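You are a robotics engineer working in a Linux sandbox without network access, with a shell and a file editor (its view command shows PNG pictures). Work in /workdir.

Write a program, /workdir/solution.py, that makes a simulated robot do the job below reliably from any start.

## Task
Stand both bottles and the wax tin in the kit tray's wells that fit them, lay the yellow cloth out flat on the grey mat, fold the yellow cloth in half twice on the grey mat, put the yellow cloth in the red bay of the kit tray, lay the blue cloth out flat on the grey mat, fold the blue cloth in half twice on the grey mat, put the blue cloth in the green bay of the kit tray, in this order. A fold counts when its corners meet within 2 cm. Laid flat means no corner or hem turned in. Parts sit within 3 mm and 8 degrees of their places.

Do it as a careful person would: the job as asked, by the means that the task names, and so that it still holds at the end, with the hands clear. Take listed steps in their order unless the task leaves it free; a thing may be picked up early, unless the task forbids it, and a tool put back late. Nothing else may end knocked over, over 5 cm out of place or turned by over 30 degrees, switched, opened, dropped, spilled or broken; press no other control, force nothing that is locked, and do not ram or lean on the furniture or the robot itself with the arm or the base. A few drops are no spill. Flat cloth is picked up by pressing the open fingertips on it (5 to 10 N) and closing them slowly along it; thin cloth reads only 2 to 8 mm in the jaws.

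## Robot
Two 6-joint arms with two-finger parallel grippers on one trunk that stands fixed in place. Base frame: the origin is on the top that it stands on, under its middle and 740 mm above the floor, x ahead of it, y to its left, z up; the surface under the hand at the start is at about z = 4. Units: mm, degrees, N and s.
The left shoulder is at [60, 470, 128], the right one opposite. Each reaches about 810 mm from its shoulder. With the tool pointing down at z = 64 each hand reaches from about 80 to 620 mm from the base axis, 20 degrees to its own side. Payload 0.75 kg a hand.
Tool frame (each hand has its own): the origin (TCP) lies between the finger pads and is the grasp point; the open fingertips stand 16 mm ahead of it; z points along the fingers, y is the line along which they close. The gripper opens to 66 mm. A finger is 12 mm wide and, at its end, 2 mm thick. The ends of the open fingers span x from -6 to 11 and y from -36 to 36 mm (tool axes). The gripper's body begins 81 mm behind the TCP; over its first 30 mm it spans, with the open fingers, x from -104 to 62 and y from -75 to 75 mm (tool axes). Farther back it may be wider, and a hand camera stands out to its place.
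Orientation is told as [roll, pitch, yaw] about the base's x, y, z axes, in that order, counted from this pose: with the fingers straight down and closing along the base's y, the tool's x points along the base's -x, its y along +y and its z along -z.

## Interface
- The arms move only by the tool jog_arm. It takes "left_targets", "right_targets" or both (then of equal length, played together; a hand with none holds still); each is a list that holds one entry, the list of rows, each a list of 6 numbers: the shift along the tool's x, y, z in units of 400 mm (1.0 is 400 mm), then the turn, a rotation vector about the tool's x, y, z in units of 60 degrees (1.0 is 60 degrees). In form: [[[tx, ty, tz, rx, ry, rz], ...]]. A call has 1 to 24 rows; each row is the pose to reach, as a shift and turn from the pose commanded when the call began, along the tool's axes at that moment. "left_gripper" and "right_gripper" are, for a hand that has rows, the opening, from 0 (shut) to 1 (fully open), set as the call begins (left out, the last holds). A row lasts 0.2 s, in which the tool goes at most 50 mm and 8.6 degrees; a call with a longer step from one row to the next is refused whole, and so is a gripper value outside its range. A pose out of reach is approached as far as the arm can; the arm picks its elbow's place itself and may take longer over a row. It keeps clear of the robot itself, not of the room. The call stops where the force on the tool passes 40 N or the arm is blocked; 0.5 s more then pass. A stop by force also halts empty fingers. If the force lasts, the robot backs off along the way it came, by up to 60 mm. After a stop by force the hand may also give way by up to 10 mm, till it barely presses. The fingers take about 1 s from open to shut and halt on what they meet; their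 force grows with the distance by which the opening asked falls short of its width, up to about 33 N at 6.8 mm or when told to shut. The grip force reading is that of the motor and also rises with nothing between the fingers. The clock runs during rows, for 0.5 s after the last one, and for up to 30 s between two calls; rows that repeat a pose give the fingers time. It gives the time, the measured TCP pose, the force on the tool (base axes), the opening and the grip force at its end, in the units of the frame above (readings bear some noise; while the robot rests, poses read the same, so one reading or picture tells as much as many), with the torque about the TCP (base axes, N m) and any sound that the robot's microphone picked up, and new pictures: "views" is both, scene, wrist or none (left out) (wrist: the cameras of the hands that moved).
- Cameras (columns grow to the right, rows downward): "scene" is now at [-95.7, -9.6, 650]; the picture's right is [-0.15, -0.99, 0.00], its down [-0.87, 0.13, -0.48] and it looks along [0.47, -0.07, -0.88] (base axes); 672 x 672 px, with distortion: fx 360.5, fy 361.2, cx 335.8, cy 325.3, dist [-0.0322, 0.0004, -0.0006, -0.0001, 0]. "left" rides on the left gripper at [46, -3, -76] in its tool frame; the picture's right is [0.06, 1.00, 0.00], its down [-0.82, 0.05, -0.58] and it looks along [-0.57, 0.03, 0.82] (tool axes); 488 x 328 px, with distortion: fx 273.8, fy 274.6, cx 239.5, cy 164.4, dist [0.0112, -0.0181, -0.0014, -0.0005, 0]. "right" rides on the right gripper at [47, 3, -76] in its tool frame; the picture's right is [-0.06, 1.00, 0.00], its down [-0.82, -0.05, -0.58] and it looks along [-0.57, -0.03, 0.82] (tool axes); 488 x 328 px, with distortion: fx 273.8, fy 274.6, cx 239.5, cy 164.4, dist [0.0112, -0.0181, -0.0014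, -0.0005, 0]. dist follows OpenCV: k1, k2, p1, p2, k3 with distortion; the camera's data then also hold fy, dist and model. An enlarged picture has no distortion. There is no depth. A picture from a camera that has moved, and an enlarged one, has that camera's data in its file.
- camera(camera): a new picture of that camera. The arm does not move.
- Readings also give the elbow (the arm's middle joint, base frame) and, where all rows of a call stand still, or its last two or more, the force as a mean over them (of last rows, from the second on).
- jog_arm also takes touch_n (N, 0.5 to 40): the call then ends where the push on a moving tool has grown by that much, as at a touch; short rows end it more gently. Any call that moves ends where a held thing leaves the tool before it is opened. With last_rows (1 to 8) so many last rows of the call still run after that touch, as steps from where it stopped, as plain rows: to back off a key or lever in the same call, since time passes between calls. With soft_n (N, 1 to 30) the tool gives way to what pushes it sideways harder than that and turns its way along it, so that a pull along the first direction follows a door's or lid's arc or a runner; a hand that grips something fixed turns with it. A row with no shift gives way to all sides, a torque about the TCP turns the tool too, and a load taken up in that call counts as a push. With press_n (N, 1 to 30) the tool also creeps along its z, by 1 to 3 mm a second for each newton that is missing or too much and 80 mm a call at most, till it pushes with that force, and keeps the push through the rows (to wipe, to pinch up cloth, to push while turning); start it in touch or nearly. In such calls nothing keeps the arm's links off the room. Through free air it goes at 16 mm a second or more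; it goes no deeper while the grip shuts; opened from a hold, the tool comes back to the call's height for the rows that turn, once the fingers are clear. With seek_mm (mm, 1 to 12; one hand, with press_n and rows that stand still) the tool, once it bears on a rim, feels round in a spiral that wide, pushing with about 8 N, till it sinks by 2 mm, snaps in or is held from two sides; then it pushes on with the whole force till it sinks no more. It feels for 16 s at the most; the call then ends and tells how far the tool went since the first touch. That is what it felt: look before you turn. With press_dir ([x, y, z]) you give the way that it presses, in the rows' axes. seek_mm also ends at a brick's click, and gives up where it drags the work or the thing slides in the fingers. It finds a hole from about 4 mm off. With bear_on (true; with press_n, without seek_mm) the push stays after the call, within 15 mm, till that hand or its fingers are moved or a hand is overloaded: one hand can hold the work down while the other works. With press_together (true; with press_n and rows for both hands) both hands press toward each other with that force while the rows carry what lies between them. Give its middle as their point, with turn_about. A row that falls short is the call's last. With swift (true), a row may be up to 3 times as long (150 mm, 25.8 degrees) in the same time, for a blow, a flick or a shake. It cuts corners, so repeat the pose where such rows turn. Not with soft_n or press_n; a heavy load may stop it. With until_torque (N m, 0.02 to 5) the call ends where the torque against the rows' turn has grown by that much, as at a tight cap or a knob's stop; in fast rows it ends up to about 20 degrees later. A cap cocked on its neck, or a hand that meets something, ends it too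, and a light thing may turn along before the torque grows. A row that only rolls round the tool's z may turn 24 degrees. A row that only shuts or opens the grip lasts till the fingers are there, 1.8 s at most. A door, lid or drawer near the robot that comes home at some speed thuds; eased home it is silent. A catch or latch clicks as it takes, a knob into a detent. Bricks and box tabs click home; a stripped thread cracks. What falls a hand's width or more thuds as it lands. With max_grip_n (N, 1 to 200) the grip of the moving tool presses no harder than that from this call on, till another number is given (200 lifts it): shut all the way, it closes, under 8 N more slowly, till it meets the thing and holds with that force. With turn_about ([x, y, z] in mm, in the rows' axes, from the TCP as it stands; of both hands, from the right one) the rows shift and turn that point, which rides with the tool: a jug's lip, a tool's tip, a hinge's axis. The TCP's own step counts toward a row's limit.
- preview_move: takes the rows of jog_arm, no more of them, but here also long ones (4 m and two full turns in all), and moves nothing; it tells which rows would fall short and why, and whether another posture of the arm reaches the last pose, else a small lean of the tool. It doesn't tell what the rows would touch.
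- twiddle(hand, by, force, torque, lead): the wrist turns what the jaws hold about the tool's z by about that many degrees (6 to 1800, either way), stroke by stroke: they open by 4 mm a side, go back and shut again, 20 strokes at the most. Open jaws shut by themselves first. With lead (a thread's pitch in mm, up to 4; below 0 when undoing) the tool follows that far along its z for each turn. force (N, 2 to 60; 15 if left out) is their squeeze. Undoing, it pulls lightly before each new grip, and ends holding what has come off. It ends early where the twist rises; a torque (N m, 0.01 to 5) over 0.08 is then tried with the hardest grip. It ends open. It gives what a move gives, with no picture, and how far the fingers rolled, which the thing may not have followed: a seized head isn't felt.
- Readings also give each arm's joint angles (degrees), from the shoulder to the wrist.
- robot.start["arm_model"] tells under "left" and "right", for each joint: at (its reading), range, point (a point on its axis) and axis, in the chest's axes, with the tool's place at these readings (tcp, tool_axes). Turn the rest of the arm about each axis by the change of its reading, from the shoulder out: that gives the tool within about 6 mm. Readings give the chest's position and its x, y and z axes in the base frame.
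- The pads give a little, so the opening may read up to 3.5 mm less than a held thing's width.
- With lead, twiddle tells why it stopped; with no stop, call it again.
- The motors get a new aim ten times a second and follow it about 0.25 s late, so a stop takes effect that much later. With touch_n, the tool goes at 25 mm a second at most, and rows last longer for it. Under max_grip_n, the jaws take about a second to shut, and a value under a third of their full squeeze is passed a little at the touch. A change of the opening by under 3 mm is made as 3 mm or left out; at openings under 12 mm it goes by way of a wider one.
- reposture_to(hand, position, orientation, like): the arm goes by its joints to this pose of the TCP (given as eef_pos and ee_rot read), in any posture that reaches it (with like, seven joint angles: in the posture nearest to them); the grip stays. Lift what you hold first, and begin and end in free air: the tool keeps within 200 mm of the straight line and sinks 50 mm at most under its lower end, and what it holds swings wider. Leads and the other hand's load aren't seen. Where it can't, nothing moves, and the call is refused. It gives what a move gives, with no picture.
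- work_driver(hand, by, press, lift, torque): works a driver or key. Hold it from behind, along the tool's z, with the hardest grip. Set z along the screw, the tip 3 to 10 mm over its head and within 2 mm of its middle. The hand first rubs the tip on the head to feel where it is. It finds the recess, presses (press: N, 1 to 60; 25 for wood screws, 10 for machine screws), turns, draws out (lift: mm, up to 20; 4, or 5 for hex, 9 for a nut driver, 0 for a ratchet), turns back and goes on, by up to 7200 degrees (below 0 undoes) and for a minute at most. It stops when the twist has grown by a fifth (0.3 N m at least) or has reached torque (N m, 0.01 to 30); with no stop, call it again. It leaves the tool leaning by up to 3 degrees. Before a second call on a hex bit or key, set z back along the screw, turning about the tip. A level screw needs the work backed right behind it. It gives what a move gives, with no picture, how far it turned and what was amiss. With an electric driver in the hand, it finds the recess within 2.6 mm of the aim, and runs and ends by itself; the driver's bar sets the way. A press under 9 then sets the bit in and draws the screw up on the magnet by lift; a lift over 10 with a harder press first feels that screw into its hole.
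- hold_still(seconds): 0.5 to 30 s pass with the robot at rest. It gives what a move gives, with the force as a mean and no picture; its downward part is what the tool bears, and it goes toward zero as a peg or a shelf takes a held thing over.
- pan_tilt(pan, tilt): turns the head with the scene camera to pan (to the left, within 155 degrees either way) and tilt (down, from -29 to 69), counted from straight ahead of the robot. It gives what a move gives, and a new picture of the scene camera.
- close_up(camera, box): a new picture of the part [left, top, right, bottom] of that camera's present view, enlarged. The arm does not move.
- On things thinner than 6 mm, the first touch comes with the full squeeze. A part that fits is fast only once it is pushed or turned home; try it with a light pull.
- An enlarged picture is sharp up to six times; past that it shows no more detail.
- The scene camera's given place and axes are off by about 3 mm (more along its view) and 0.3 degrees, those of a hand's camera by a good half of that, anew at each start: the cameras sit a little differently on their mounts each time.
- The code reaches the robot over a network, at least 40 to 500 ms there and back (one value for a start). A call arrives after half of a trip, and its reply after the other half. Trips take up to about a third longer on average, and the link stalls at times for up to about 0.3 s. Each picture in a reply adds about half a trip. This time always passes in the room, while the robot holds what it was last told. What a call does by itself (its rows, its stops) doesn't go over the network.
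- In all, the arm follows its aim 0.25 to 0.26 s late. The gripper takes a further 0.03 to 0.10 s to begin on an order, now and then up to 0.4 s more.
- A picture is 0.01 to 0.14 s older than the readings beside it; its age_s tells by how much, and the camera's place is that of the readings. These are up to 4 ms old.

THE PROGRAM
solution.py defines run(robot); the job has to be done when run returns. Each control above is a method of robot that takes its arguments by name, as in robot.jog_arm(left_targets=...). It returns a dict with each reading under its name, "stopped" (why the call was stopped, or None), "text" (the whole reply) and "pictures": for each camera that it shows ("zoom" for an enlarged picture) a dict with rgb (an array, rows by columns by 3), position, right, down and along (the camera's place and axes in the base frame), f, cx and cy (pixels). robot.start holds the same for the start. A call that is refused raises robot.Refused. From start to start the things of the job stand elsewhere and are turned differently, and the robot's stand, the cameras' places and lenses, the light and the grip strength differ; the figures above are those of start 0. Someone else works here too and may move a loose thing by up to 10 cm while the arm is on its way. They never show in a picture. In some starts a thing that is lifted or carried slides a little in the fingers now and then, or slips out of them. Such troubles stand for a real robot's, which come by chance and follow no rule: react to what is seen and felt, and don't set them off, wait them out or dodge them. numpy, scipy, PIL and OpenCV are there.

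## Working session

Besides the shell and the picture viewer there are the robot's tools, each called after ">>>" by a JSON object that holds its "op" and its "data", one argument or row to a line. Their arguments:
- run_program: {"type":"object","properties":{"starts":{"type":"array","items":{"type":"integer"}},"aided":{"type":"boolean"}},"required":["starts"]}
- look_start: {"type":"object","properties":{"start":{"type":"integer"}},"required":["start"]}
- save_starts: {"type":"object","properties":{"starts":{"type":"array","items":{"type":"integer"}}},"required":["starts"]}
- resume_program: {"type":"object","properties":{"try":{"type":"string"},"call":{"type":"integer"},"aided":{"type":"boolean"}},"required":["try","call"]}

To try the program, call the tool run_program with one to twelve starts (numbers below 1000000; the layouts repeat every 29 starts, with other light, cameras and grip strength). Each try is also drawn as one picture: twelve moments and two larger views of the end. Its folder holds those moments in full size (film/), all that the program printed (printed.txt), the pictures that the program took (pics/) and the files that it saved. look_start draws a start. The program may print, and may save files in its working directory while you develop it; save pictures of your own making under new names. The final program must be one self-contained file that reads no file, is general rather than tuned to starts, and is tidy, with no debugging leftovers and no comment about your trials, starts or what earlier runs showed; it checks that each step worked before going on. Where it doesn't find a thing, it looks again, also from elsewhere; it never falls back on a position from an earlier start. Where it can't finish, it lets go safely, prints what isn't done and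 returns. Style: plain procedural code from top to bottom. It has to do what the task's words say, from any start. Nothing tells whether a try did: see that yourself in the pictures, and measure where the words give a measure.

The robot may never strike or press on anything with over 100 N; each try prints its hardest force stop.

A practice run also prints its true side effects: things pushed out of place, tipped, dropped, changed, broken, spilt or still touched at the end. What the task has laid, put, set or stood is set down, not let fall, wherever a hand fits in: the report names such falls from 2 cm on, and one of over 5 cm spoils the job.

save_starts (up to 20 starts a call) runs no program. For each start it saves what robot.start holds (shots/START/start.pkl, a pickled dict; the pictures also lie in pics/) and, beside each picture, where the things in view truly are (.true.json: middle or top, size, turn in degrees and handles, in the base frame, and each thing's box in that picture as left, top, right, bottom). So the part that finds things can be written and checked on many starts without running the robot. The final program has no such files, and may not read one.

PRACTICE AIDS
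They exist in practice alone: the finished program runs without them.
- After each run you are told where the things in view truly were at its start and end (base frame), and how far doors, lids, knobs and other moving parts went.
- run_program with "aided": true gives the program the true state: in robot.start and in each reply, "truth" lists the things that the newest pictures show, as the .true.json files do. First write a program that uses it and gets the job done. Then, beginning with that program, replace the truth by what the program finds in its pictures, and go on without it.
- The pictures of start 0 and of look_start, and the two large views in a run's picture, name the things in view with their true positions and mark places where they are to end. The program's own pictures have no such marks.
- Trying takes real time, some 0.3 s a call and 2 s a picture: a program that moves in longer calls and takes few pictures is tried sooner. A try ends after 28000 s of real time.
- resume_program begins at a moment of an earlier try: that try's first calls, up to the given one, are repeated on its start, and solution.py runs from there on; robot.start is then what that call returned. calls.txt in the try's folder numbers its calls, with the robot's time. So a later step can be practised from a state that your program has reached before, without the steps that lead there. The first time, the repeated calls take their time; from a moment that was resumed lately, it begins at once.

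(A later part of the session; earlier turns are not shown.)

```bash
cd /workdir; cat src/p2_sight.py
```

```text
# ---------------------------------------------------------------- cameras

def project(camera, points):
    offset = np.asarray(points, float) - camera["position"]
    depth = np.maximum(offset @ camera["along"], 1.0)
    x, y = offset @ camera["right"] / depth, offset @ camera["down"] / depth
    if "dist" in camera:
        k1, k2, p1, p2, k3 = camera["dist"]
        r = np.minimum(x * x + y * y, 2.5)
        swell = 1 + r * (k1 + r * (k2 + r * k3))
        x, y = (x * swell + 2 * p1 * x * y + p2 * (r + 2 * x * x),
                y * swell + 2 * p2 * x * y + p1 * (r + 2 * y * y))
    return np.stack([camera["cx"] + camera["f"] * x, camera["cy"] + camera.get("fy", camera["f"]) * y], -1)


def rays(camera, pixels):
    pixels = np.asarray(pixels, float)
    lens = np.array([[camera["f"], 0, camera["cx"]], [0, camera.get("fy", camera["f"]), camera["cy"]], [0, 0, 1]])
    flat = cv2.undistortPoints(pixels.reshape(-1, 1, 2), lens, np.asarray(camera.get("dist", np.zeros(5)), float))
    flat = flat.reshape(pixels.shape)
    return flat[..., :1] * camera["right"] + flat[..., 1:] * camera["down"] + camera["along"]


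def on_plane(camera, pixels, z):
    """The points at height z that the pixels show."""
    way = rays(camera, pixels)
    return camera["position"] + way * ((z - camera["position"][2]) / way[..., 2])[..., None]


def sample(image, pixels, method=cv2.INTER_LINEAR):
    pixels = np.clip(pixels, -1e4, 1e4).astype(np.float32)
    return cv2.remap(image, pixels[..., 0], pixels[..., 1], method)


def grid(low, high, z, step):
    """Points of a level rectangle: rows run along x, columns along y."""
    x, y = np.meshgrid(np.arange(low[0], high[0], step), np.arange(low[1], high[1], step), indexing="ij")
    return np.stack([x, y, np.full(x.shape, float(z))], -1)


def nudged(camera, by):
    """The camera shifted by by[:3] and turned by by[3:]."""
    turn = turn_by(by[3:6])
    return dict(camera, position=camera["position"] + by[:3], **{k: turn @ camera[k] for k in ("right", "down", "along")})


def scene_picture():
    return nudged(state["robot"].camera(camera="scene")["pictures"]["scene"], state["scene error"])


def scene_zoom(points, margin=12):
    """An enlarged scene picture that shows all these points."""
    pixels = project(state["scene"], points).reshape(-1, 2)
    size = min(max(np.ptp(pixels, axis=0).max() + 2 * margin, 112), 660)
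    corner = np.clip((pixels.min(0) + pixels.max(0) - size) / 2, 0, 671 - size)
    box = [int(v) for v in np.r_[corner, corner + size]]
    return nudged(state["robot"].close_up(camera="scene", box=box)["pictures"]["zoom"], state["scene error"])


def hand_view(hand, picture):
    """A hand camera's picture, with the joint readings and the camera's nominal place in the tool."""
    place, axes = read_tool(hand)
    mount = dict(picture, position=axes.T @ (picture["position"] - place),
                 **{k: axes.T @ picture[k] for k in ("right", "down", "along")})
    return {"hand": hand, "joints": read_joints(hand), "mount": mount}


def view_camera(view, errors=None):
    """The true camera of a hand view."""
    errors = state["arm"][view["hand"]]["errors"] if errors is None else errors
    place, axes = true_tool(view["hand"], view["joints"], errors)
    mount = nudged(view["mount"], errors[11:17])
    return dict(mount, position=place + axes @ mount["position"],
                **{k: axes @ mount[k] for k in ("right", "down", "along")})


def wrist_camera(hand):
    """The true camera of the hand's picture in the last reply."""
    return view_camera(hand_view(hand, state["reply"]["pictures"][hand]))


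def finger_mask(view):
    """The pixels of a hand view that its open fingers may hide."""
    mount = view["mount"]
    mask = np.zeros(mount["rgb"].shape[:2], np.uint8)
    for side in (-1, 1):
        outline = [[11, 29, 21], [-10, 29, 21], [-24, 33, -40], [-40, 33, -62], [-30, 90, -70], [15, 75, -22]]
        cv2.fillPoly(mask, [project(mount, np.array(outline) * [1, side, 1]).astype(np.int32)], 1)
    return mask


# ---------------------------------------------------------------- colours

GREY, WOOD, RED, GREEN = 1, 2, 3, 4


def balanced(camera):
    """The picture without its colour cast, and its hue (degrees), saturation and value."""
    image = cv2.GaussianBlur(camera["rgb"].astype(np.float32), (0, 0), 0.6) + 1
    some = image[::4, ::4].reshape(-1, 3)
    top = some.max(1)
    greys = some[(top - some.min(1) < 0.25 * top) & (top > 45) & (top < 245)]
    if len(greys) > 100:
        cast = np.median(greys / greys.mean(1, keepdims=True), 0) / [0.99, 0.99, 1.02]
        image = image / cast.astype(np.float32)
    return image, *cv2.split(cv2.cvtColor(image / 255, cv2.COLOR_RGB2HSV))


def materials(camera):
    image, hue, saturation, value = balanced(camera)
    labels = np.zeros(hue.shape, np.uint8)
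    labels[saturation < 0.28] = GREY
    labels[(hue > 15) & (hue < 40) & (saturation > 0.3) & (value > 0.2)] = WOOD
    labels[((hue > 330) | (hue < 5)) & (saturation > 0.3) & (value > 0.15)] = RED
    labels[(hue > 110) & (hue < 175) & (saturation > 0.2) & (value > 0.15)] = GREEN
    return image, labels


def biggest(mask):
    count, labels, stats, _ = cv2.connectedComponentsWithStats(mask.astype(np.uint8))
    return labels == 1 + stats[1:, cv2.CC_STAT_AREA].argmax() if count > 1 else np.zeros(mask.shape, bool)


def opened(mask, size):
    disc = cv2.getStructuringElement(cv2.MORPH_ELLIPSE, (size, size))
    return cv2.morphologyEx(mask.astype(np.uint8), cv2.MORPH_OPEN, disc) > 0


# ---------------------------------------------------------------- the mat and the tray as landmarks

MAT_SIZE, MAT_TOP = 330.0, 4.0
TRAY_SIZE, TRAY_TOP, TRAY_FLOOR = (360.0, 256.0), 23.0, 5.0
BAY_SIZE = (171.0, 177.0)
BAYS = {RED: (-88.5, 33.5), GREEN: (88.5, 33.5)}
EDGE_CONTRAST = {GREY: (0.33, 0.33, 0.33), WOOD: (1, 0, -1), RED: (0, 1, -0.6), GREEN: (1, -0.8, 0)}


def box_edges(middle, size, top, foot, material, hollow=False):
    """Points round a box or a recess. Each is x, y, the way out of the solid, top, foot and material."""
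    corners = np.array([[1, 1], [-1, 1], [-1, -1], [1, -1], [1, 1]]) * np.array(size) / 2 + middle
    points = []
    for a, b in zip(corners[:-1], corners[1:]):
        along, margin = unit(b - a), 18 if hollow else 8
        out = np.array([along[1], -along[0]]) * (-1 if hollow else 1)
        for p in np.linspace(a + margin * along, b - margin * along, int(distance(a, b) / 9)):
            points.append([*p, *out, top, foot, material])
    return np.array(points)


MAT_EDGES = box_edges((0, 0), (MAT_SIZE, MAT_SIZE), MAT_TOP, MAT_TOP - 1, GREY)
TRAY_EDGES = np.vstack([box_edges((0, 0), TRAY_SIZE, TRAY_TOP, 0, WOOD)]
                       + [box_edges(BAYS[felt], BAY_SIZE, TRAY_TOP, TRAY_FLOOR, felt, True) for felt in BAYS])


def placed(points, spot):
    """Points given in the frame of a thing that lies at spot (x, y, turn)."""
    return np.asarray(points, float) @ turn_z(spot[2])[:2, :2].T + spot[:2]


def landmarks(mat, tray):
    return np.vstack([np.c_[placed(edges[:, :2], spot), placed(edges[:, 2:4], [0, 0, spot[2]]), edges[:, 4:]]
                      for edges, spot in ((MAT_EDGES, mat), (TRAY_EDGES, tray))])


def outline_points(edges, camera):
    """Where the colour changes at each edge point: at the foot if the wall faces the camera, else at the top."""
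    facing = ((camera["position"][:2] - edges[:, :2]) * edges[:, 2:4]).sum(1) > 0
    return np.c_[edges[:, :2], np.where(facing, edges[:, 5], edges[:, 4])]


def find_edges(camera, image, labels, edges, width, hidden=None):
    """Look for each edge point within width pixels. Returns those found, their pixels and their normals."""
    points = outline_points(edges, camera)
    out = np.c_[edges[:, 2:4], np.zeros(len(edges))]
    pixels = project(camera, points)
    along = project(camera, points + np.cross(out, [0, 0, 1])) - pixels
    normals = np.c_[along[:, 1], -along[:, 0]] / (np.linalg.norm(along, axis=1)[:, None] + 1e-9)
    normals *= np.sign((normals * (project(camera, points + out) - pixels)).sum(1))[:, None]
    steps = np.arange(-width - 3, width + 3.01, 0.5)
    probes = pixels[:, None] + steps[None, :, None] * normals[:, None]
    visible = np.ones(labels.shape, np.uint8) if hidden is None else 1 - hidden
    seen = sample(cv2.erode(visible, np.ones((3, 3)), borderValue=0), probes, cv2.INTER_NEAREST) > 0
    colours, kinds = sample(image, probes), sample(labels, probes, cv2.INTER_NEAREST)
    material = edges[:, 6].astype(int)[:, None]
    level = (colours * np.array([EDGE_CONTRAST[m] for m in material[:, 0]])[:, None]).sum(2)
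    drop = level[:, 5:-7] - level[:, 7:-5]
    inner, outer = kinds[:, 1:-11], kinds[:, 11:-1]
    fits = np.select([material == GREY, material == WOOD],
                     [(inner == GREY) & (outer == GREY) & (level[:, 1:-11] > 1.3 * level[:, 11:-1]),
                      (inner == WOOD) & (outer <= GREY)], (inner == WOOD) & (outer == material))
    score = np.where(fits & seen[:, :-12] & seen[:, 12:], drop, 0)
    row, best = np.arange(len(edges)), score.argmax(1).clip(1, score.shape[1] - 2)
    before, peak, after = drop[row, best - 1], drop[row, best], drop[row, best + 1]
    offset = steps[6:-6][best] + 0.25 * (before - after) / np.minimum(before - 2 * peak + after, -1e-6)
    sight = points - camera["position"]
    found = ((score[row, best] > 4) & (peak >= before) & (peak >= after)
             & (sight @ camera["along"] > 0.55 * np.linalg.norm(sight, axis=1)))
    return found, (pixels + normals * offset[:, None])[found], normals[found]


def fit_landmarks(pictures, model, guess, spread, widths):
    """Fit the numbers that model turns into (cameras, edges) so that the edges match the pictures.

    pictures holds (image, labels, hidden) for each camera, spread how far each number may be from its guess.
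    Returns the numbers and the count of edge points that agree with them.
    """
    numbers, spread = np.r_[guess, 0.0], np.r_[spread, 0.3]
    for width in widths:
        cameras, edges = model(numbers)
        matches = [find_edges(camera, image, labels, edges, width, hidden)
                   for camera, (image, labels, hidden) in zip(cameras, pictures)]
        scale = max(0.4, width / 8)

        def misfit(x):
            cameras, edges = model(x)
            miss = np.concatenate([((project(camera, outline_points(edges[found], camera)) - pixels) * normals).sum(1)
                                   for camera, (found, pixels, normals) in zip(cameras, matches)]) + x[-1]
            return np.r_[np.sign(miss) * np.sqrt(np.log1p((miss / scale) ** 2)) / 3, (x - np.r_[guess, 0]) / spread]

        fit = least_squares(misfit, numbers, x_scale=spread, max_nfev=12)
        numbers = fit.x
    return numbers[:-1], int((np.abs(fit.fun[:-len(numbers)]) < 0.4).sum())


def rough_landmarks(camera):
    """Places of the mat and the tray from their colours alone, or None."""
    image, labels = materials(camera)
    points = grid((40, -700), (720, 450), MAT_TOP, 2.0)
    pixels = project(camera, points)
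    kinds, light = sample(labels, pixels, cv2.INTER_NEAREST), sample(image, pixels).mean(2)
    bays = [points[biggest(opened(kinds == felt, 5))][:, :2] for felt in (RED, GREEN)]
    table = np.median(light[kinds == GREY])
    bright = biggest(opened((kinds == GREY) & (light > 1.45 * table), 15))
    if min(len(bays[0]), len(bays[1])) < 2500 or bright.sum() < 12000:
        return None
    middle, _, turn = cv2.minAreaRect(points[bright][:, :2].astype(np.float32))
    red, green = bays[0].mean(0), bays[1].mean(0)
    tray_turn = heading(green - red)
    tray = placed([0, -BAYS[RED][1]], np.r_[(red + green) / 2, tray_turn])
    return np.r_[middle, wrap(turn, 90)], np.r_[tray, tray_turn]


def square_of(spot, size, z):
    corners = placed(np.array([[1, 1], [-1, 1], [-1, -1], [1, -1]]) * np.array(size) / 2, spot)
    return np.c_[corners, np.full(4, z)]


def survey():
    """Aim the head, find the mat and the tray, and level the scene camera on them."""
    state["scene error"] = np.zeros(6)
    for pan, tilt in ((-8, 50), (-20, 56), (5, 45)):
        state["reply"] = state["robot"].pan_tilt(pan=pan, tilt=tilt)
        state["scene"] = state["reply"]["pictures"]["scene"]
        rough = rough_landmarks(state["scene"])
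        if rough is None:
            continue
        cameras = [scene_zoom(square_of(rough[0], (MAT_SIZE, MAT_SIZE), 0)), scene_zoom(square_of(rough[1], TRAY_SIZE, 0))]
        numbers, agreeing = fit_landmarks(
            [(*materials(camera), None) for camera in cameras],
            lambda x: ([nudged(camera, x[:6]) for camera in cameras], landmarks(x[6:9], x[9:12])),
            np.r_[np.zeros(6), rough[0], rough[1]], [2, 2, 4, 0.3, 0.3, 0.2, 30, 30, 10, 30, 30, 10], (40, 16, 6, 3))
        if agreeing > 200:
            state["scene error"], state["mat"], state["tray"] = numbers[:6], numbers[6:9], numbers[9:12]
            state["scene"] = nudged(state["scene"], numbers[:6])
            return
    raise GiveUp("the mat and the kit tray were not found")


def locate_tray():
    """The tray is loose: see where it lies now."""
    guess = state["tray"]
    for _ in range(2):
        camera = scene_zoom(square_of(guess, TRAY_SIZE, 0))
        numbers, agreeing = fit_landmarks(
            [(*materials(camera), None)], lambda x: ([camera], landmarks(state["mat"], x)[len(MAT_EDGES):]),
            guess, [30, 30, 10], (30, 12, 6, 3))
        print("   TRAY", numbers - state["tray"], agreeing)
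        if agreeing > 90:
            state["tray"] = numbers
            return
        rough = rough_landmarks(scene_picture())
        guess = guess if rough is None else rough[1]


# ---------------------------------------------------------------- calibration of the hands

ERROR_SPREAD = np.r_[1.0, 1.0, 1.5, 4.0, 3.0, 3.0, 7.0, 7.0, 3.0, 0.2, 0.2, 2.0, 2.0, 2.0, 0.2, 0.2, 0.2]


def gazing(hand, target, yaw, slant, far, roll=0.0):
    """A pose whose camera faces yaw and sees target from far away, slant degrees from straight down."""
    lean = (slant - 35) * toward(yaw) + roll * toward(yaw + 90)
    p = pose((0, 0), 0, yaw, lean)
    mount = state["mount"][hand]
    axes = axes_of(p)
    look = unit(mount["along"] - 0.15 * mount["down"])
    p[:3] = np.asarray(target, float) - far * axes @ look - axes @ mount["position"]
    return facing(hand, p)


def calibration_poses(hand):
    """Views of the mat and the tray from all sides that the hand can reach."""
    mat, tray = np.r_[state["mat"][:2], 0], np.r_[state["tray"][:2], 0]
    if hand == "left":
        wishes = [(mat, 40, 10, 400), (mat + [60, 40, 0], 0, 35, 380), (mat, -50, 30, 420),
                  (mat + [0, -130, 0], -90, 45, 370), (mat + [-90, -60, 0], -130, 20, 340), (mat + [-40, 40, 0], -175, 8, 380)]
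    else:
        wishes = [(tray + [0, -40, 0], -50, 15, 300), (tray + [70, -30, 0], 0, 35, 270), (tray + [-50, -30, 0], 60, 20, 280),
                  (mat + [60, -100, 0], 45, 40, 360), (mat + [-40, -80, 0], 100, 25, 370), (tray + [-20, 40, 0], 160, 10, 330)]
    poses = []
    for target, yaw, slant, far in wishes:
        options = [gazing(hand, target, yaw, slant + more, far - less, roll)
                   for less in (0, 40, 80) for more in (0, 10, -10, 20)
                   for roll in (0, 12 * np.sin(np.radians(outward(hand, target) - yaw)),
                                28 * np.sin(np.radians(outward(hand, target) - yaw)))]
        poses += [p for p in options if p[2] > 165 and reachable(hand, p, 20)][:1]
    return poses


def calibrate_hand(hand):
    """Find how the hand truly lies against its readings, from what its camera sees of the mat and the tray."""
    edges, views = landmarks(state["mat"], state["tray"]), []
    for attempt in range(2):
        for p in calibration_poses(hand):
            travel({hand: shifted(p, [0, 0, 10 * attempt])}, {hand: FULL_GAP})
            stay([hand], 1, views="wrist")
            views.append(hand_view(hand, state["reply"]["pictures"][hand]))
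        errors, agreeing = fit_landmarks(
            [(*materials(view["mount"]), finger_mask(view)) for view in views],
            lambda x: ([view_camera(view, x) for view in views], edges), np.zeros(17), ERROR_SPREAD, (40, 20, 8, 4, 3))
        if agreeing > 60 * len(views):
            state["arm"][hand]["errors"] = errors
            resync(hand)
            park(hand)
            return
    raise GiveUp(f"the {hand} hand could not be calibrated")
```

```bash
cd /workdir; cat dev/g.sh; cat dev/harness.py; ls; ls tries 2>/dev/null | tail -5; cat dev/sq.py
```

```text
#!/bin/bash
# g.sh run pattern
for r in $(ls -d /workdir/runs/$1_* | sort -V); do echo "== ${r##*_}"; grep -E "$2" $r/log.txt | sed 's/^ *//; s/\. / /g; s/\.\]/]/g; s/  */ /g; s/\[ /[/g' | cut -c1-${3:-170}; done


# ======== dev harness
import pickle as _pk, time as _tm, builtins as _bi, traceback as _tb, sys as _sys
np.set_printoptions(linewidth=200,suppress=True,precision=1)
_LOG=[]; _TXT=open('log.txt','w'); _PICS={}
def print(*a):
    _TXT.write(' '.join(str(x) for x in a)+'\n'); _TXT.flush()
def truth(name):
    for d in _LOG[::-1]:
        for t in d.get('truth') or []:
            if t['name']==name: return t
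def _keep(r,what,args):
    d={k:v for k,v in r.items() if k not in('pictures','text')}
    d['pictures']={}
    for c,p in (r.get('pictures') or {}).items():
        d['pictures'][c]={k:v for k,v in p.items() if k!='rgb'}; d['pictures'][c]['n']=_PICS.get(c,0); _PICS[c]=_PICS.get(c,0)+1
    d['text']=r.get('text','')[:600] if what=='jog_arm' and ('press_n' in args or r.get('stopped')) else ''; d['what']=what; d['args']=args; d['wall']=_tm.time()
    d['stack']=[f.name for f in _tb.extract_stack() if f.filename.endswith('solution.py')][2:-2]
    d['state']=_pk.dumps({k:v for k,v in state.items() if k not in('robot','reply','scene','mount')})
    _LOG.append(d); return d
class _Spy:
    def __init__(s,r): s.r=r; s.start=r.start; s.Refused=r.Refused; _keep(r.start,'start',{})
    def __getattr__(s,name):
        def call(**kw):
            t=_tm.time(); r=getattr(s.r,name)(**kw); d=_keep(r,name,kw)
            line=f"#{len(_LOG)-1} {'>'.join(x for x in d['stack'][-5:] if x not in('follow',))} {name if name!='jog_arm' else ''} t={r.get('time')} w={_tm.time()-t:.0f}"
            line+=''.join(f" {c}:{p['n']}" for c,p in d['pictures'].items())
            if name=='jog_arm':
                old=state['reply']; state['reply']=r
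                for h in HANDS:
                    if h+'_targets' in kw: line+=f" |{h[0]} n{len(kw[h+'_targets'][0])} {where(h)} F{r[h+'_ft_force']} g{r[h+'_finger_gap']}/{r[h+'_gripper_force']}"
                state['reply']=old
                if r['stopped']: line+=' STOP '+r['stopped'][:120]
            print(line)
            return r
        return call
def tell(*names):
    for n in names:
        t=truth(n)
        if t: print('   TRUTH',n,t.get('own_corners',t.get('centre')),t.get('lies_open'),t.get('top_z',t.get('tilt')))
_inner=run
def run(robot):
    try: _inner(_Spy(robot))
    except Exception:
        print(_tb.format_exc()); _bi.print(_tb.format_exc()[-300:])
    finally: _pk.dump(_LOG,open('log.pkl','wb'))
dev
pics
runs
shots
solution.py
src
start0
view
import sys; sys.path.insert(0,'/workdir/dev')
from tips import *
# sq.py run cols size start:first:last ... : the see_cloth zooms in a row, labelled with what came before
n,cols,S=sys.argv[1],int(sys.argv[2]),int(sys.argv[3]); ims=[]
for a in sys.argv[4:]:
    s,lo,hi=a.split(':'); r=[r for r in runs(n) if r.split('start')[-1]==s][0]; L=log(r); k=0; what=''
    for i,d in enumerate(L):
        for x in ('iron','slide','stretch_and_lay','hang_and_trail','fold_flat','fold_again','stow'):
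            if x in d['stack']: what=x[:7]
        if 'zoom' in d['pictures'] and ('see_cloth' in d['stack'] or 'see_stowed' in d['stack'][-2:]):
            if int(lo)<=k<=int(hi):
                cam,st=cam_of(d); state.update(st); t=true_of(L,i,st.get('colour','yellow')+' cloth')
                im=draw(cam,None,t,st.get('shift',np.zeros(3)),5.5); im=label(cv2.resize(im,(S,S),interpolation=cv2.INTER_AREA),f'{s}:{k} #{i} {what}')
                if t:
                    for c in np.array(t['own_corners'])+st['shift']:
                        p=np.clip(project(cam,c[None])[0]*S/cam['rgb'].shape[1::-1]+[3,12],[0,28],S-20).astype(int); cv2.putText(im,'%d'%(c[2]-5),tuple(p),0,.45,(255,255,255),1)
                ims.append(im)
            k+=1; what=''
show(ims,cols)
```

```bash
cd /workdir; for r in $(ls -d runs/025_* | sort -V); do echo "== ${r##*_}"; awk '/^#/{for(i=1;i<=NF;i++) if($i ~ /^t=/) t=substr($i,3)} /SEEN/{printf "%d:%s ", t, $4} /SPAN/{printf "L%s ", $2} /STROKE/{printf "I "} /FOLD1/{printf "F1 "} /FOLD2/{printf "F2 "} /STOW$/{printf "ST "} /UNFOLD/{printf "UN "} /SETBACK/{printf "SB "} /GIVEUP/{printf "GU "} /CASE/{printf "\n  [%s] ", $3}' $r/log.txt; echo; done
```

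```text
== start12

  [yellow] 0:0.42 SB 0:0.48 L190 0:0.95 I I 0:1.00 F1 0:0.51 F2 0:0.42 0:0.42 
  [yellow] 0:0.61 L210 0:0.97 I I 0:0.96 I 0:0.97 F1 0:0.50 0:0.50 UN L166 
  [yellow] 0:0.46 L206 0:0.52 L209 0:0.54 L203 0:0.52 L202 0:0.54 L202 0:0.53 L210 0:0.51 L200 0:0.51 L208 0:0.52 L204 0:0.55 L200 0:0.55 L199 0:0.94 L197 GU 
== start13

  [yellow] 0:0.43 0:0.56 L204 0:0.99 I I 0:1.00 F1 0:0.50 F2 SB 
  [yellow] 0:0.17 0:0.42 0:0.35 0:0.36 L188 0:0.97 0:0.96 I I 0:0.90 L195 0:0.93 L195 0:0.98 I I 0:0.94 I 0:1.01 L205 0:0.99 I I GU 
== start14

  [yellow] 0:0.35 0:0.36 L163 0:0.81 L174 0:0.95 L207 0:1.00 I I 0:1.01 F1 0:0.50 F2 0:0.28 ST 
  [blue] 0:0.28 0:0.40 L157 0:0.54 L166 0:0.98 I I 0:1.00 0:0.99 I 0:0.95 L213 0:0.98 I I 0:0.99 F1 0:0.51 F2 0:0.26 0:0.26 
== start15

  [yellow] 0:0.38 L172 0:0.97 I I 0:1.00 I 0:0.97 L209 0:1.01 I I 0:0.99 I 0:0.98 F1 0:0.52 F2 0:0.29 ST 
  [blue] 0:0.32 0:0.67 L202 0:0.86 L226 0:0.98 I I 0:0.96 0:0.96 L218 0:1.01 I I 0:1.03 F1 0:0.51 F2 0:0.28 0:0.28 
== start16

  [yellow] 0:0.40 L158 0:0.90 L212 0:1.01 I I 0:1.01 0:1.00 I 0:1.02 L218 0:1.01 I I 0:1.00 F1 0:0.52 F2 0:0.28 ST 
  [blue] 0:0.30 0:0.51 L205 0:0.61 L196 0:0.99 I I 0:1.00 F1 0:0.51 0:0.51 UN L160 
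  [blue] 0:0.57 L190 0:0.67 L204 0:0.76 L210 0:0.78 L192 0:0.96 I I 0:0.91 L212 0:0.97 I I 0:0.98 0:1.00 I 0:0.97 0:0.97 L198 0:0.99 I I GU 
== start17

  [yellow] 0:0.43 0:0.44 L193 0:0.97 I I 0:1.01 0:1.01 F1 0:0.52 0:0.52 UN L180 
  [yellow] 0:0.55 L188 0:0.49 L198 0:0.52 L157 0:0.55 L201 0:0.95 L208 0:1.00 I I 0:0.99 0:1.01 F1 0:0.51 F2 0:0.26 ST 
== start18

  [yellow] 0:0.36 0:0.57 L202 0:0.82 L190 0:1.00 0:1.00 I I 0:1.03 F1 0:0.51 F2 0:0.25 ST 
  [blue] 0:0.27 0:0.56 L213 0:0.80 L199 0:0.99 I I 0:0.95 F1 0:0.50 F2 SB 
  [blue] 0:0.39 L170 0:0.43 L212 0:0.49 L202 0:0.58 L213 0:0.57 L203 0:0.61 L202 0:0.61 L207 0:0.64 L195 0:0.55 L146 0:0.51 0:0.53 L257 0:0.66 L223 GU 
== start19

  [yellow] 0:0.41 0:0.46 L192 0:0.47 L206 0:1.00 I I 0:1.02 F1 0:0.52 F2 0:0.25 ST 
  [blue] 0:0.22 0:0.57 L120 0:0.71 L226 0:0.79 L222 0:0.79 L220 0:0.77 L179 0:0.95 I I 0:1.01 F1 0:0.51 F2 SB 
== start20

  [yellow] 0:0.46 L166 0:0.95 I I 0:0.98 I 0:0.95 0:0.95 L210 0:0.99 I I 0:1.02 0:1.01 I 0:0.97 L197 0:0.99 I I 0:0.98 0:1.00 I GU 
== start21

  [yellow] 0:0.40 L147 0:0.89 L195 0:1.00 I I 0:1.02 0:1.01 I I 0:1.02 0:1.01 L213 0:1.00 I I 0:0.99 F1 0:0.51 F2 SB 
  [yellow] 0:0.21 0:0.37 L197 0:0.62 L198 0:0.74 L191 0:1.00 I I 0:0.99 0:0.99 I 0:0.96 L186 0:0.97 I I 0:1.01 0:1.00 I 0:0.98 L201 GU 
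== start22

  [yellow] 0:0.38 L153 0:0.75 L207 0:0.99 I I 0:0.98 I 0:0.98 L205 0:0.99 I I 0:0.97 I 0:0.98 L224 0:0.99 I I 0:0.97 I 0:0.95 L211 0:0.99 I I GU 
== start23

  [yellow] 0:0.38 L151 0:0.67 L211 0:0.99 I I 0:0.93 0:0.98 F1 0:0.50 F2 0:0.26 ST 
  [blue] 0:0.23 SB 0:0.26 0:0.40 L210 0:0.57 L214 0:0.58 L179 0:0.98 I I 0:1.00 0:0.99 I 0:0.94 L219 0:0.99 I I 0:0.97 F1 0:0.51 F2 0:0.25 0:0.25 
```

```bash
cd /workdir; dev/g.sh 025 "HOVER|RIDGE|GRIP|OWN (one|two|bay)|TENT|FOLD2|SETBACK|CASE" 150 | head -190
```

```text
== start12
CASE 12 yellow crimp=0 drag=80 pleat=40 tent=22 surplus=24 centre=3 open=66 bite=40 flip=0
SETBACK stopped in row 8 (left hand): the held thing left the tool; the commanded pose is now the measured one
OWN one [[235, 18, 17], [229, 17, 5], [482, 33, 5], [487, 36, 5]] t=241 [13, 6]
FOLD2
TENT [361.0, -87.0, 24.0] S 13 off -2.0 [[-115, 97], [-130, 97], [117, 108], [113, 107]]
TENT [363.0, -92.0, 31.0] S 19 off -3.8 [[-112, 100], [-128, 101], [112, 112], [107, 111]]
TENT [359.0, -97.0, 29.0] S 23 off -1.5 [[-106, 106], [-123, 108], [112, 113], [107, 112]]
HOVER [2 -2.3 3.6]
RIDGE 6.5
GRIP [[-66, 34], [-116, 19], [101, 33], [67, 45]] [74, 118, 106, 80] [142, 162, 156, 149]
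OWN two [[345, 38, 9], [408, -132, 12], [440, -84, 5], [350, 39, 7]] t=307 181
CASE 12 yellow crimp=8 drag=80 pleat=40 tent=40 surplus=36 centre=99 open=66 bite=40 flip=0
OWN one [[242, 29, 19], [260, 24, 6], [496, 15, 5], [489, 25, 5]] t=554 [23, 12]
CASE 12 yellow crimp=0 drag=80 pleat=40 tent=22 surplus=48 centre=3 open=66 bite=40 flip=0
== start13
CASE 13 yellow crimp=8 drag=80 pleat=40 tent=22 surplus=36 centre=3 open=66 bite=40 flip=0
OWN one [[258, 36, 9], [257, 32, 6], [508, -3, 5], [509, 0, 6]] t=258 [5, 3]
FOLD2
TENT [369.0, -95.0, 27.0] S 21 off -0.8 [[-105, 115], [-106, 113], [129, 76], [124, 70]]
TENT [368.0, -103.0, 29.0] S 32 off -0.3 [[-97, 119], [-99, 117], [125, 84], [120, 77]]
HOVER [1.9 -2.1 4.4]
RIDGE 5.9
GRIP [[-58, 40], [-94, 37], [105, 5], [75, 29]] [71, 102, 105, 80] [138, 152, 148, 145]
SETBACK out of reach
CASE 13 yellow crimp=0 drag=80 pleat=40 tent=40 surplus=48 centre=99 open=66 bite=40 flip=0
== start14
CASE 14 yellow crimp=0 drag=80 pleat=40 tent=22 surplus=48 centre=99 open=66 bite=40 flip=0
OWN one [[244, 24, 27], [248, 18, 11], [494, 28, 5], [492, 25, 18]] t=355 [18, 13]
FOLD2
TENT [368.0, -84.0, 24.0] S 15 off 4.8 [[-117, 96], [-116, 93], [121, 99], [112, 95]]
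TENT [371.0, -107.0, 30.0] S 30 off 1.4 [[-101, 109], [-100, 107], [107, 113], [98, 108]]
TENT [371.0, -120.0, 31.0] S 37 off 0.2 [[-93, 117], [-92, 115], [100, 119], [92, 114]]
TENT [371.0, -129.0, 30.0] S 41 off 0.6 [[-87, 122], [-87, 119], [98, 122], [90, 116]]
HOVER [1.1 -1.2 3.8]
RIDGE 3.6
GRIP [[-47, 49], [-76, 34], [82, 35], [49, 34]] [67, 83, 89, 60] [146, 144, 151, 135]
OWN two [[333, 7, 5], [361, -18, 14], [368, -10, 5], [316, 6, 17]] t=423 56
OWN bay [[257, -254, 6], [279, -247, 16], [276, -238, 12], [246, -292, 15]] t=457 62
CASE 14 blue crimp=8 drag=80 pleat=40 tent=40 surplus=24 centre=3 open=66 bite=40 flip=0
OWN one [[251, 19, 13], [241, 22, 5], [488, 22, 10], [498, 18, 14]] t=907 [13, 11]
FOLD2
TENT [368.0, -87.0, 45.0] S 23 off -1.3 [[-102, 87], [-125, 90], [115, 90], [113, 85]]
HOVER [0.7 -0.8 3.3]
RIDGE 2.7
GRIP [[-67, 11], [-102, 12], [94, 15], [86, 15]] [68, 103, 95, 87] [122, 145, 137, 132]
OWN two [[319, 20, 5], [348, 45, 7], [347, 38, 11], [335, 41, 20]] t=969 38
== start15
CASE 15 yellow crimp=8 drag=80 pleat=40 tent=40 surplus=24 centre=99 open=66 bite=40 flip=0
OWN one [[224, 6, 23], [228, 6, 5], [481, 23, 9], [473, 42, 9]] t=401 [18, 21]
FOLD2
TENT [362.0, -84.0, 46.0] S 23 off 6.4 [[-124, 70], [-125, 75], [113, 95], [100, 111]]
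HOVER [1.7 -1.8 4.2]
RIDGE 3.1
GRIP [[-84, 5], [-102, -4], [96, 19], [67, 36]] [84, 102, 98, 76] [130, 138, 136, 135]
OWN two [[363, 40, 5], [381, 26, 15], [380, 27, 21], [338, 51, 9]] t=457 50
OWN bay [[259, -236, 6], [282, -229, 18], [282, -231, 22], [239, -277, 11]] t=488 65
CASE 15 blue crimp=0 drag=80 pleat=40 tent=22 surplus=36 centre=3 open=66 bite=40 flip=0
OWN one [[229, 23, 11], [232, 18, 8], [484, 31, 6], [483, 32, 7]] t=805 [7, 2]
FOLD2
TENT [359.0, -90.0, 26.0] S 12 off 2.7 [[-125, 95], [-124, 94], [121, 98], [119, 97]]
TENT [363.0, -106.0, 30.0] S 29 off 3.0 [[-114, 104], [-114, 102], [110, 112], [108, 110]]
TENT [367.0, -112.0, 30.0] S 34 off 0.1 [[-114, 106], [-113, 105], [104, 117], [102, 115]]
HOVER [0.5 -1.4 4.2]
RIDGE 2.8
GRIP [[-68, 39], [-98, 19], [97, 29], [55, 40]] [79, 100, 101, 68] [148, 149, 154, 143]
OWN two [[349, 19, 7], [378, 1, 7], [378, -1, 13], [342, 17, 6]] t=862 41
== start16
CASE 16 yellow crimp=0 drag=80 pleat=40 tent=40 surplus=36 centre=3 open=66 bite=40 flip=0
OWN one [[239, 21, 11], [236, 17, 5], [478, 17, 10], [493, 32, 6]] t=385 [8, 22]
FOLD2
TENT [369.0, -83.0, 47.0] S 16 off -0.3 [[-103, 92], [-127, 87], [103, 89], [97, 100]]
TENT [369.0, -100.0, 49.0] S 40 off 1.5 [[-90, 100], [-113, 97], [94, 99], [86, 110]]
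HOVER [0.7 -2.6 3.4]
RIDGE 2.8
GRIP [[-48, 25], [-86, 27], [87, 12], [56, 29]] [54, 90, 88, 64] [124, 144, 135, 132]
OWN two [[307, 25, 7], [334, 36, 11], [343, 16, 13], [303, 35, 5]] t=440 45
OWN bay [[260, -250, 9], [258, -238, 13], [277, -248, 16], [240, -289, 6]] t=470 56
CASE 16 blue crimp=8 drag=80 pleat=40 tent=22 surplus=48 centre=3 open=66 bite=40 flip=0
OWN one [[250, 30, 5], [248, 26, 5], [493, 4, 12], [501, 25, 9]] t=725 [4, 23]
CASE 16 blue crimp=0 drag=80 pleat=40 tent=40 surplus=24 centre=3 open=66 bite=40 flip=0
== start17
CASE 17 yellow crimp=8 drag=80 pleat=40 tent=40 surplus=48 centre=3 open=66 bite=40 flip=0
OWN one [[233, 22, 14], [237, 19, 5], [480, 12, 5], [485, 36, 5]] t=325 [10, 25]
CASE 17 yellow crimp=0 drag=80 pleat=40 tent=22 surplus=24 centre=3 open=66 bite=40 flip=0
OWN one [[242, 24, 10], [230, 17, 5], [478, 25, 5], [489, 22, 8]] t=761 [15, 12]
FOLD2
TENT [365.0, -88.0, 27.0] S 17 off -1.7 [[-114, 98], [-129, 95], [108, 102], [116, 95]]
TENT [366.0, -91.0, 31.0] S 20 off -1.8 [[-113, 100], [-128, 95], [105, 105], [114, 98]]
HOVER [1 -2.4 2.6]
RIDGE 2.7
GRIP [[-67, 31], [-102, 20], [92, 33], [75, 41]] [73, 103, 98, 86] [138, 152, 147, 144]
OWN two [[319, 45, 5], [353, 45, 7], [345, 40, 7], [329, 48, 20]] t=825 34
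OWN bay [[194, -462, 154], [186, -449, 140], [192, -445, 149], [170, -439, 176]] t=861 41
== start18
CASE 18 yellow crimp=0 drag=80 pleat=52 tent=22 surplus=24 centre=3 open=66 bite=40 flip=0
OWN one [[212, 31, 11], [213, 21, 9], [468, 28, 8], [469, 27, 9]] t=343 [10, 2]
FOLD2
TENT [339.0, -86.0, 25.0] S 6 off 3.0 [[-118, 93], [-121, 89], [129, 83], [114, 82]]
TENT [343.0, -98.0, 29.0] S 15 off -0.9 [[-117, 96], [-120, 93], [124, 96], [109, 94]]
TENT [342.0, -104.0, 29.0] S 18 off 0.4 [[-115, 99], [-118, 95], [123, 98], [108, 96]]
TENT [342.0, -110.0, 29.0] S 20 off 0.7 [[-113, 101], [-117, 98], [122, 101], [107, 98]]
HOVER [1.8 -2.1 3.2]
RIDGE 2.7
GRIP [[-87, 29], [-112, 12], [82, 37], [65, 31]] [91, 112, 90, 72] [146, 151, 149, 135]
OWN two [[355, -6, 5], [368, -22, 5], [335, 23, 9], [321, 15, 6]] t=413 60
OWN bay [[230, -328, 6], [248, -324, 10], [204, -348, 12], [209, -368, 14]] t=450 59
CASE 18 blue crimp=8 drag=80 pleat=52 tent=40 surplus=36 centre=3 open=66 bite=40 flip=0
OWN one [[218, 19, 14], [207, 27, 8], [461, 28, 5], [466, 24, 8]] t=736 [15, 7]
FOLD2
TENT [340.0, -75.0, 47.0] S 28 off -4.1 [[-98, 77], [-128, 75], [113, 84], [99, 75]]
TENT [336.0, -79.0, 49.0] S 32 off -2.4 [[-93, 80], [-123, 78], [114, 82], [97, 76]]
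HOVER [0.3 -1.7 2.3]
RIDGE 0.0
GRIP [[-63, 4], [-90, 7], [126, -3], [110, -9]] [63, 90, 126, 110] [119, 140, 139, 123]
SETBACK the ridge was not caught
CASE 18 blue crimp=0 drag=80 pleat=52 tent=22 surplus=48 centre=99 open=66 bite=40 flip=0
== start19
CASE 19 yellow crimp=8 drag=80 pleat=52 tent=22 surplus=36 centre=3 open=66 bite=40 flip=0
OWN one [[239, 27, 11], [243, 26, 9], [500, 28, 10], [489, 31, 6]] t=351 [5, 12]
FOLD2
TENT [365.0, -83.0, 26.0] S 17 off 7.2 [[-112, 85], [-118, 91], [129, 88], [104, 90]]
TENT [374.0, -94.0, 29.0] S 30 off -1.2 [[-113, 81], [-120, 87], [116, 99], [91, 99]]
TENT [374.0, -101.0, 29.0] S 35 off -0.6 [[-109, 86], [-116, 92], [113, 103], [88, 103]]
HOVER [2.9 -1.2 5.7]
RIDGE 4.0
GRIP [[-84, 18], [-102, 17], [74, 33], [51, 25]] [86, 103, 82, 57] [137, 147, 145, 128]
OWN two [[331, 4, 5], [348, -4, 5], [326, 24, 10], [308, 15, 8]] t=421 44
OWN bay [[272, -248, 6], [284, -229, 6], [253, -242, 12], [273, -269, 9]] t=458 42
CASE 19 blue crimp=0 drag=80 pleat=52 tent=40 surplus=48 centre=3 open=66 bite=40 flip=0
OWN one [[248, 35, 6], [251, 31, 5], [508, 21, 5], [493, 17, 18]] t=871 [5, 20]
FOLD2
TENT [370.0, -82.0, 46.0] S 27 off 6.7 [[-100, 92], [-107, 91], [128, 81], [96, 79]]
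TENT [377.0, -98.0, 48.0] S 49 off 5.7 [[-91, 95], [-97, 94], [113, 95], [79, 90]]
TENT [384.0, -99.0, 54.0] S 55 off 0.2 [[-93, 92], [-100, 91], [104, 95], [70, 89]]
HOVER [2.2 -1.8 5.2]
RIDGE 2.8
GRIP [[-70, 20], [-74, 20], [62, 30], [45, 13]] [73, 77, 69, 47] [127, 129, 132, 110]
SETBACK out of reach
== start20
CASE 20 yellow crimp=0 drag=80 pleat=52 tent=22 surplus=48 centre=3 open=66 bite=40 flip=0
== start21
CASE 21 yellow crimp=8 drag=80 pleat=52 tent=40 surplus=24 centre=3 open=66 bite=40 flip=0
OWN one [[251, 22, 23], [244, 9, 19], [490, 28, 10], [488, 22, 8]] t=459 [15, 7]
FOLD2
TENT [368.0, -86.0, 45.0] S 40 off 9.6 [[-107, 81], [-112, 71], [118, 88], [110, 78]]
TENT [379.0, -84.0, 52.0] S 54 off 5.2 [[-110, 71], [-114, 60], [107, 86], [100, 76]]
TENT [385.0, -84.0, 47.0] S 57 off 1.3 [[-113, 69], [-118, 58], [101, 86], [94, 76]]
HOVER [0.8 0.7 1.9]
RIDGE 2.3
GRIP [[-114, -18], [-118, -36], [88, 0], [82, -9]] [115, 123, 88, 83] [134, 129, 129, 118]
SETBACK out of reach
CASE 21 yellow crimp=0 drag=80 pleat=52 tent=22 surplus=36 centre=99 open=66 bite=40 flip=0
== start22
CASE 22 yellow crimp=0 drag=80 pleat=52 tent=40 surplus=36 centre=99 open=66 bite=40 flip=0
== start23
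CASE 23 yellow crimp=8 drag=80 pleat=52 tent=40 surplus=48 centre=99 open=66 bite=40 flip=0
OWN one [[258, 24, 13], [249, 24, 5], [498, 4, 5], [501, 7, 22]] t=290 [12, 18]
FOLD2
TENT [376.0, -91.0, 46.0] S 41 off -13.7 [[-110, 87], [-123, 90], [110, 64], [111, 59]]
TENT [373.0, -95.0, 47.0] S 43 off -8.7 [[-104, 88], [-117, 91], [112, 67], [111, 62]]
TENT [373.0, -99.0, 48.0] S 43 off -6.8 [[-102, 91], [-114, 95], [111, 70], [109, 65]]
HOVER [-0.1 -0.2 2.6]
RIDGE 3.1
GRIP [[-48, 17], [-87, 19], [97, 0], [93, -2]] [51, 89, 97, 93] [119, 145, 119, 115]
OWN two [[316, 16, 5], [351, 4, 16], [353, -15, 5], [346, -13, 20]] t=351 48
OWN bay [[240, -286, 6], [245, -277, 23], [262, -274, 10], [268, -279, 24]] t=383 34
CASE 23 blue crimp=0 drag=80 pleat=52 tent=22 surplus=24 centre=3 open=66 bite=40 flip=0
SETBACK the cloth was not caught
OWN one [[245, 18, 5], [234, 11, 5], [483, 25, 5], [497, 24, 7]] t=851 [13, 14]
FOLD2
TENT [368.0, -91.0, 24.0] S 23 off -1.2 [[-105, 93], [-127, 86], [106, 97], [110, 91]]
HOVER [2.9 -0.6 2.9]
RIDGE 3.1
GRIP [[-75, 15], [-104, 8], [74, 25], [78, 30]] [76, 104, 78, 84] [132, 148, 129, 135]
OWN two [[341, 25, 6], [373, 22, 5], [354, 23, 5], [349, 30, 12]] t=905 32
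```

```bash
cd /workdir; grep -n -A26 "^def iron" dev/src_024/p5_hold.py; grep -n -B1 -A14 "^def iron_corners" dev/src_024/p6_spread.py
```

```text
(no output)
```

```bash
cd /workdir; ls -lt dev | head -70; ls runs | cut -d_ -f1 | uniq -c | tr '\n' ' '; cat dev/src_021/p7_fold.py | head -120
```

```text
total 7744
-rw-r--r-- 1 agent agent    1268 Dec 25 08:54 sq.py
-rw-r--r-- 1 agent agent    3467 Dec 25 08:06 sim.py
-rw-r--r-- 1 agent agent     273 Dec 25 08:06 ed.py
-rw-r--r-- 1 agent agent    3050 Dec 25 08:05 e19.py
drwxr-xr-x 2 agent agent    4096 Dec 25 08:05 src_024
-rw-r--r-- 1 agent agent     470 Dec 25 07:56 hang.py
-rw-r--r-- 1 agent agent    2180 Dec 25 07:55 ears.py
-rw-r--r-- 1 agent agent     681 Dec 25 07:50 tr2.py
-rw-r--r-- 1 agent agent    1254 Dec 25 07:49 st.py
-rw-r--r-- 1 agent agent    2699 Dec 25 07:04 e18.py
drwxr-xr-x 2 agent agent    4096 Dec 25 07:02 src_023b
-rw-r--r-- 1 agent agent     871 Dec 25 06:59 zz.py
-rw-r--r-- 1 agent agent     779 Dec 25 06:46 t19.py
-rw-r--r-- 1 agent agent    2321 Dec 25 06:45 e17.py
drwxr-xr-x 2 agent agent    4096 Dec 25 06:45 src_023
-rw-r--r-- 1 agent agent    1277 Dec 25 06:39 pr.py
-rw-r--r-- 1 agent agent    2429 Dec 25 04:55 e16.py
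drwxr-xr-x 2 agent agent    4096 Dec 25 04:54 src_022
-rw-r--r-- 1 agent agent    2589 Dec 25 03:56 e15.py
drwxr-xr-x 2 agent agent    4096 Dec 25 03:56 src_021
-rw-r--r-- 1 agent agent    2711 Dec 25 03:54 pairs2.py
-rw-r--r-- 1 agent agent     995 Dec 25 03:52 gl.py
-rw-r--r-- 1 agent agent    1694 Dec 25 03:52 bl.py
-rw-r--r-- 1 agent agent    1685 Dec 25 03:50 pairs.py
-rw-r--r-- 1 agent agent 3932330 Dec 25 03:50 shapes.pkl
-rw-r--r-- 1 agent agent    2042 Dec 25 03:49 replay.py
-rw-r--r-- 1 agent agent    1049 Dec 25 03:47 fs.py
-rw-r--r-- 1 agent agent    1515 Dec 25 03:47 fe.py
-rw-r--r-- 1 agent agent     617 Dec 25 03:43 wr.py
-rw-r--r-- 1 agent agent    1947 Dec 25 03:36 lays.py
-rw-r--r-- 1 agent agent    1550 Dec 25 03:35 sp.py
-rw-r--r-- 1 agent agent    2303 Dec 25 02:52 e14.py
-rw-r--r-- 1 agent agent    2389 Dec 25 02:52 harness.py
drwxr-xr-x 2 agent agent    4096 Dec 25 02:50 src_020
-rw-r--r-- 1 agent agent     971 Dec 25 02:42 a.py
-rw-r--r-- 1 agent agent    3073 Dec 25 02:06 e13.py
-rw-r--r-- 1 agent agent    1548 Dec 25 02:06 log1.py
-rw-r--r-- 1 agent agent     995 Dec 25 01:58 v12c.py
-rw-r--r-- 1 agent agent    1698 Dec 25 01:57 tr12b.py
-rw-r--r-- 1 agent agent     810 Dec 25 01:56 v12b.py
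-rw-r--r-- 1 agent agent     746 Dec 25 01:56 v12.py
-rw-r--r-- 1 agent agent    1084 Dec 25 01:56 tr12.py
-rw-r--r-- 1 agent agent    4268 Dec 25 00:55 e12.py
drwxr-xr-x 2 agent agent    4096 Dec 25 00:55 src_018
-rw-r--r-- 1 agent agent     579 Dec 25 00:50 t18.py
-rw-r--r-- 1 agent agent     958 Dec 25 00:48 t17.py
-rw-r--r-- 1 agent agent     838 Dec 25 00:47 tr.py
-rw-r--r-- 1 agent agent     303 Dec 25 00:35 e11.py
-rw-r--r-- 1 agent agent     965 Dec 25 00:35 t15.py
-rw-r--r-- 1 agent agent    1499 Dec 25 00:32 t16.py
-rw-r--r-- 1 agent agent     965 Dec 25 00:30 t14.py
-rw-r--r-- 1 agent agent     526 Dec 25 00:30 it.py
-rw-r--r-- 1 agent agent     625 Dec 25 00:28 t13.py
-rw-r--r-- 1 agent agent     424 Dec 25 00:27 t12.py
-rw-r--r-- 1 agent agent    3225 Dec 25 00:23 e10.py
-rw-r--r-- 1 agent agent     491 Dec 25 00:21 t11.py
-rw-r--r-- 1 agent agent    1773 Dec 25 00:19 pin.py
-rw-r--r-- 1 agent agent    1817 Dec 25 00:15 fr.py
-rw-r--r-- 1 agent agent     623 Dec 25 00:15 plot.py
-rw-r--r-- 1 agent agent    1461 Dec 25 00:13 s.py
-rw-r--r-- 1 agent agent      10 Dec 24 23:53 resume.py
-rwxr-xr-x 1 agent agent     302 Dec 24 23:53 build.sh
-rw-r--r-- 1 agent agent    1274 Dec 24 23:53 check.py
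-rw-r--r-- 1 agent agent    3800 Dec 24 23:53 e9.py
drwxr-xr-x 2 agent agent    4096 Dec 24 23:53 src_013
-rw-r--r-- 1 agent agent     690 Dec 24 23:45 q.py
-rw-r--r-- 1 agent agent    1677 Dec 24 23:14 e8.py
-rw-r--r-- 1 agent agent     755 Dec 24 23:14 common.py
-rw-r--r-- 1 agent agent     977 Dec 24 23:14 rs.py
      1 002       1 004       1 005       1 006       6 007       6 008       6 009       2 010       6 011       8 012      10 013       1 014       1 015      12 016      12 017      12 018      12 019      12 020      12 021      12 022      12 023      12 024      12 025 

# ---------------------------------------------------------------- folding and stowing a cloth

def swing(start, end, share):
    """The point on a fold's arc."""
    along, up = (1 - np.cos(np.pi * share)) / 2, np.sin(np.pi * share)
    return np.r_[start + along * (end - start), MAT_TOP + 0.42 * distance(start, end) * up]


def edge_at(shape, place, inward):
    """Where the outline crosses the line through place along inward."""
    offset = shape["outline"] - place
    near = (np.abs(cross(inward, offset)) < 6) & (np.abs(offset @ inward) < 30)
    return place + inward * np.median(offset[near] @ inward) if near.any() else place


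def fold_over(starts, ends, pinches, yaws, inwards, tilt, z, stroke):
    """Swing the held edges from starts to ends, tip the fingers back so that the edges lie forward, and let go."""
    def poses_at(share, points):
        turns = {hand: share * (yaws[hand] - p[3]) for hand, p in pinches.items()}
        return holding_poses(points, {hand: p[3] + turns[hand] for hand, p in pinches.items()},
                             {hand: turn_z(turns[hand])[:2, :2] @ p[4:] + tilt * np.clip(2 * share - 0.5, 0, 1) * inwards[hand]
                              for hand, p in pinches.items()})

    arc = [poses_at(share, {hand: swing(starts[hand], ends[hand], share) for hand in pinches})
           for share in (0.12, 0.25, 0.37, 0.5, 0.63, 0.75)]
    downs = poses_at(1, {hand: np.r_[ends[hand], z] for hand in pinches})
    carry(*arc, raised(downs, 18), pace=15, views="wrist")
    held_state()
    set_down(downs, inwards, stroke)


def fold_across(shape):
    """Lay the far corners on the near ones, with both hands."""
    corners = corner_tips(shape)
    depth = OPTION["depth"]
    tips = {"left": dict(corners[3], bite=(depth, 9)), "right": dict(corners[2], bite=(depth, 9))}
    goals = {"left": corners[0], "right": corners[1]}
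    plan = pair_pinch(tips, shape["middle"])
    if plan is None:
        raise Setback("the far corners are out of reach")
    deeper = pinch_pair(plan)
    starts, ends = ({hand: side[hand]["place"] + (depth + deeper[hand]) * side[hand]["inward"] for hand in HANDS} for side in (tips, goals))
    fold_over(starts, ends, plan["poses"], plan["yaws"], {hand: goals[hand]["inward"] for hand in HANDS}, OPTION["fold"], MAT_TOP + 11, depth)


def scoop(edge, inward, depth, yaw=None):
    """Take all layers of an edge with the right hand. Returns its pose, and the place of the cloth that it pins."""
    place = edge + inward * (depth - 8) / 2
    p = flat_pinch("right", place, inward) if yaw is None else pinch_pose("right", place, yaw)
    deeper = pinch({"right": p}, {"right": depth + 8}, {"right": inward})["right"]
    return p, edge + (depth + deeper) * inward


def fold_along(shape):
    """Lay one end of the folded cloth on its other end."""
    near_left, near_right, far_right, far_left = shape["corners"]
    share = OPTION["share"]
    start, end = near_right + share * (far_right - near_right), near_left + share * (far_left - near_left)
    if OPTION["tilt"]:
        start, end = end, start
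    way = unit(end - start)
    p, held = scoop(edge_at(shape, start, way), way, 28)
    depth = (held - start) @ way
    fold_over({"right": held}, {"right": end - depth * way}, {"right": p}, {"right": p[3]}, {"right": -way}, OPTION["tilt"],
              MAT_TOP + (14 if OPTION["tilt"] else 12), depth)


def stow(shape, felt):
    """Take the folded cloth by its spine and draw it into its bay."""
    near_left, near_right, far_right, far_left = shape["corners"]
    a, b = (far_left, near_left) if OPTION["tilt"] else (near_right, far_right)
    inward, tray = toward(heading(b - a) + 90), state["tray"]
    p, held = scoop(edge_at(shape, (a + b) / 2, inward), inward, 34, heading(inward) - 90)
    back = toward(tray[2] + 90)
    end = placed(BAYS[felt], tray) - back * ((shape["corners"].mean(0) - held) @ inward + 8)
    yaw = heading(back) - 90
    if OPTION["tilt"]:
        hung = shape["corners"].mean(0)
        route = [(np.r_[held + 15 * inward, 60], p[3]), (np.r_[hung, 135], p[3]), (np.r_[end + 250 * back, 135], yaw), (np.r_[end + 180 * back, 75], yaw)]
    else:
        route = [(np.r_[held - 10 * inward, 50], p[3]), (np.r_[end + 180 * back, 72], yaw)]
    carry(*[{"right": holding_pose("right", *step)} for step in route], pace=20)
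    scene_zoom(np.insert([end + 300 * back, end - 50 * back], 2, 0, 1))
    resync("right")
    down = facing("right", tip_pose(np.r_[end, TRAY_FLOOR + 12], yaw, -10 * back))
    carry({"right": holding_pose("right", np.r_[end + 60 * back, 66], yaw)}, raised({"right": down}, 20), pace=15)
    set_down({"right": down}, {"right": back}, 12)
```

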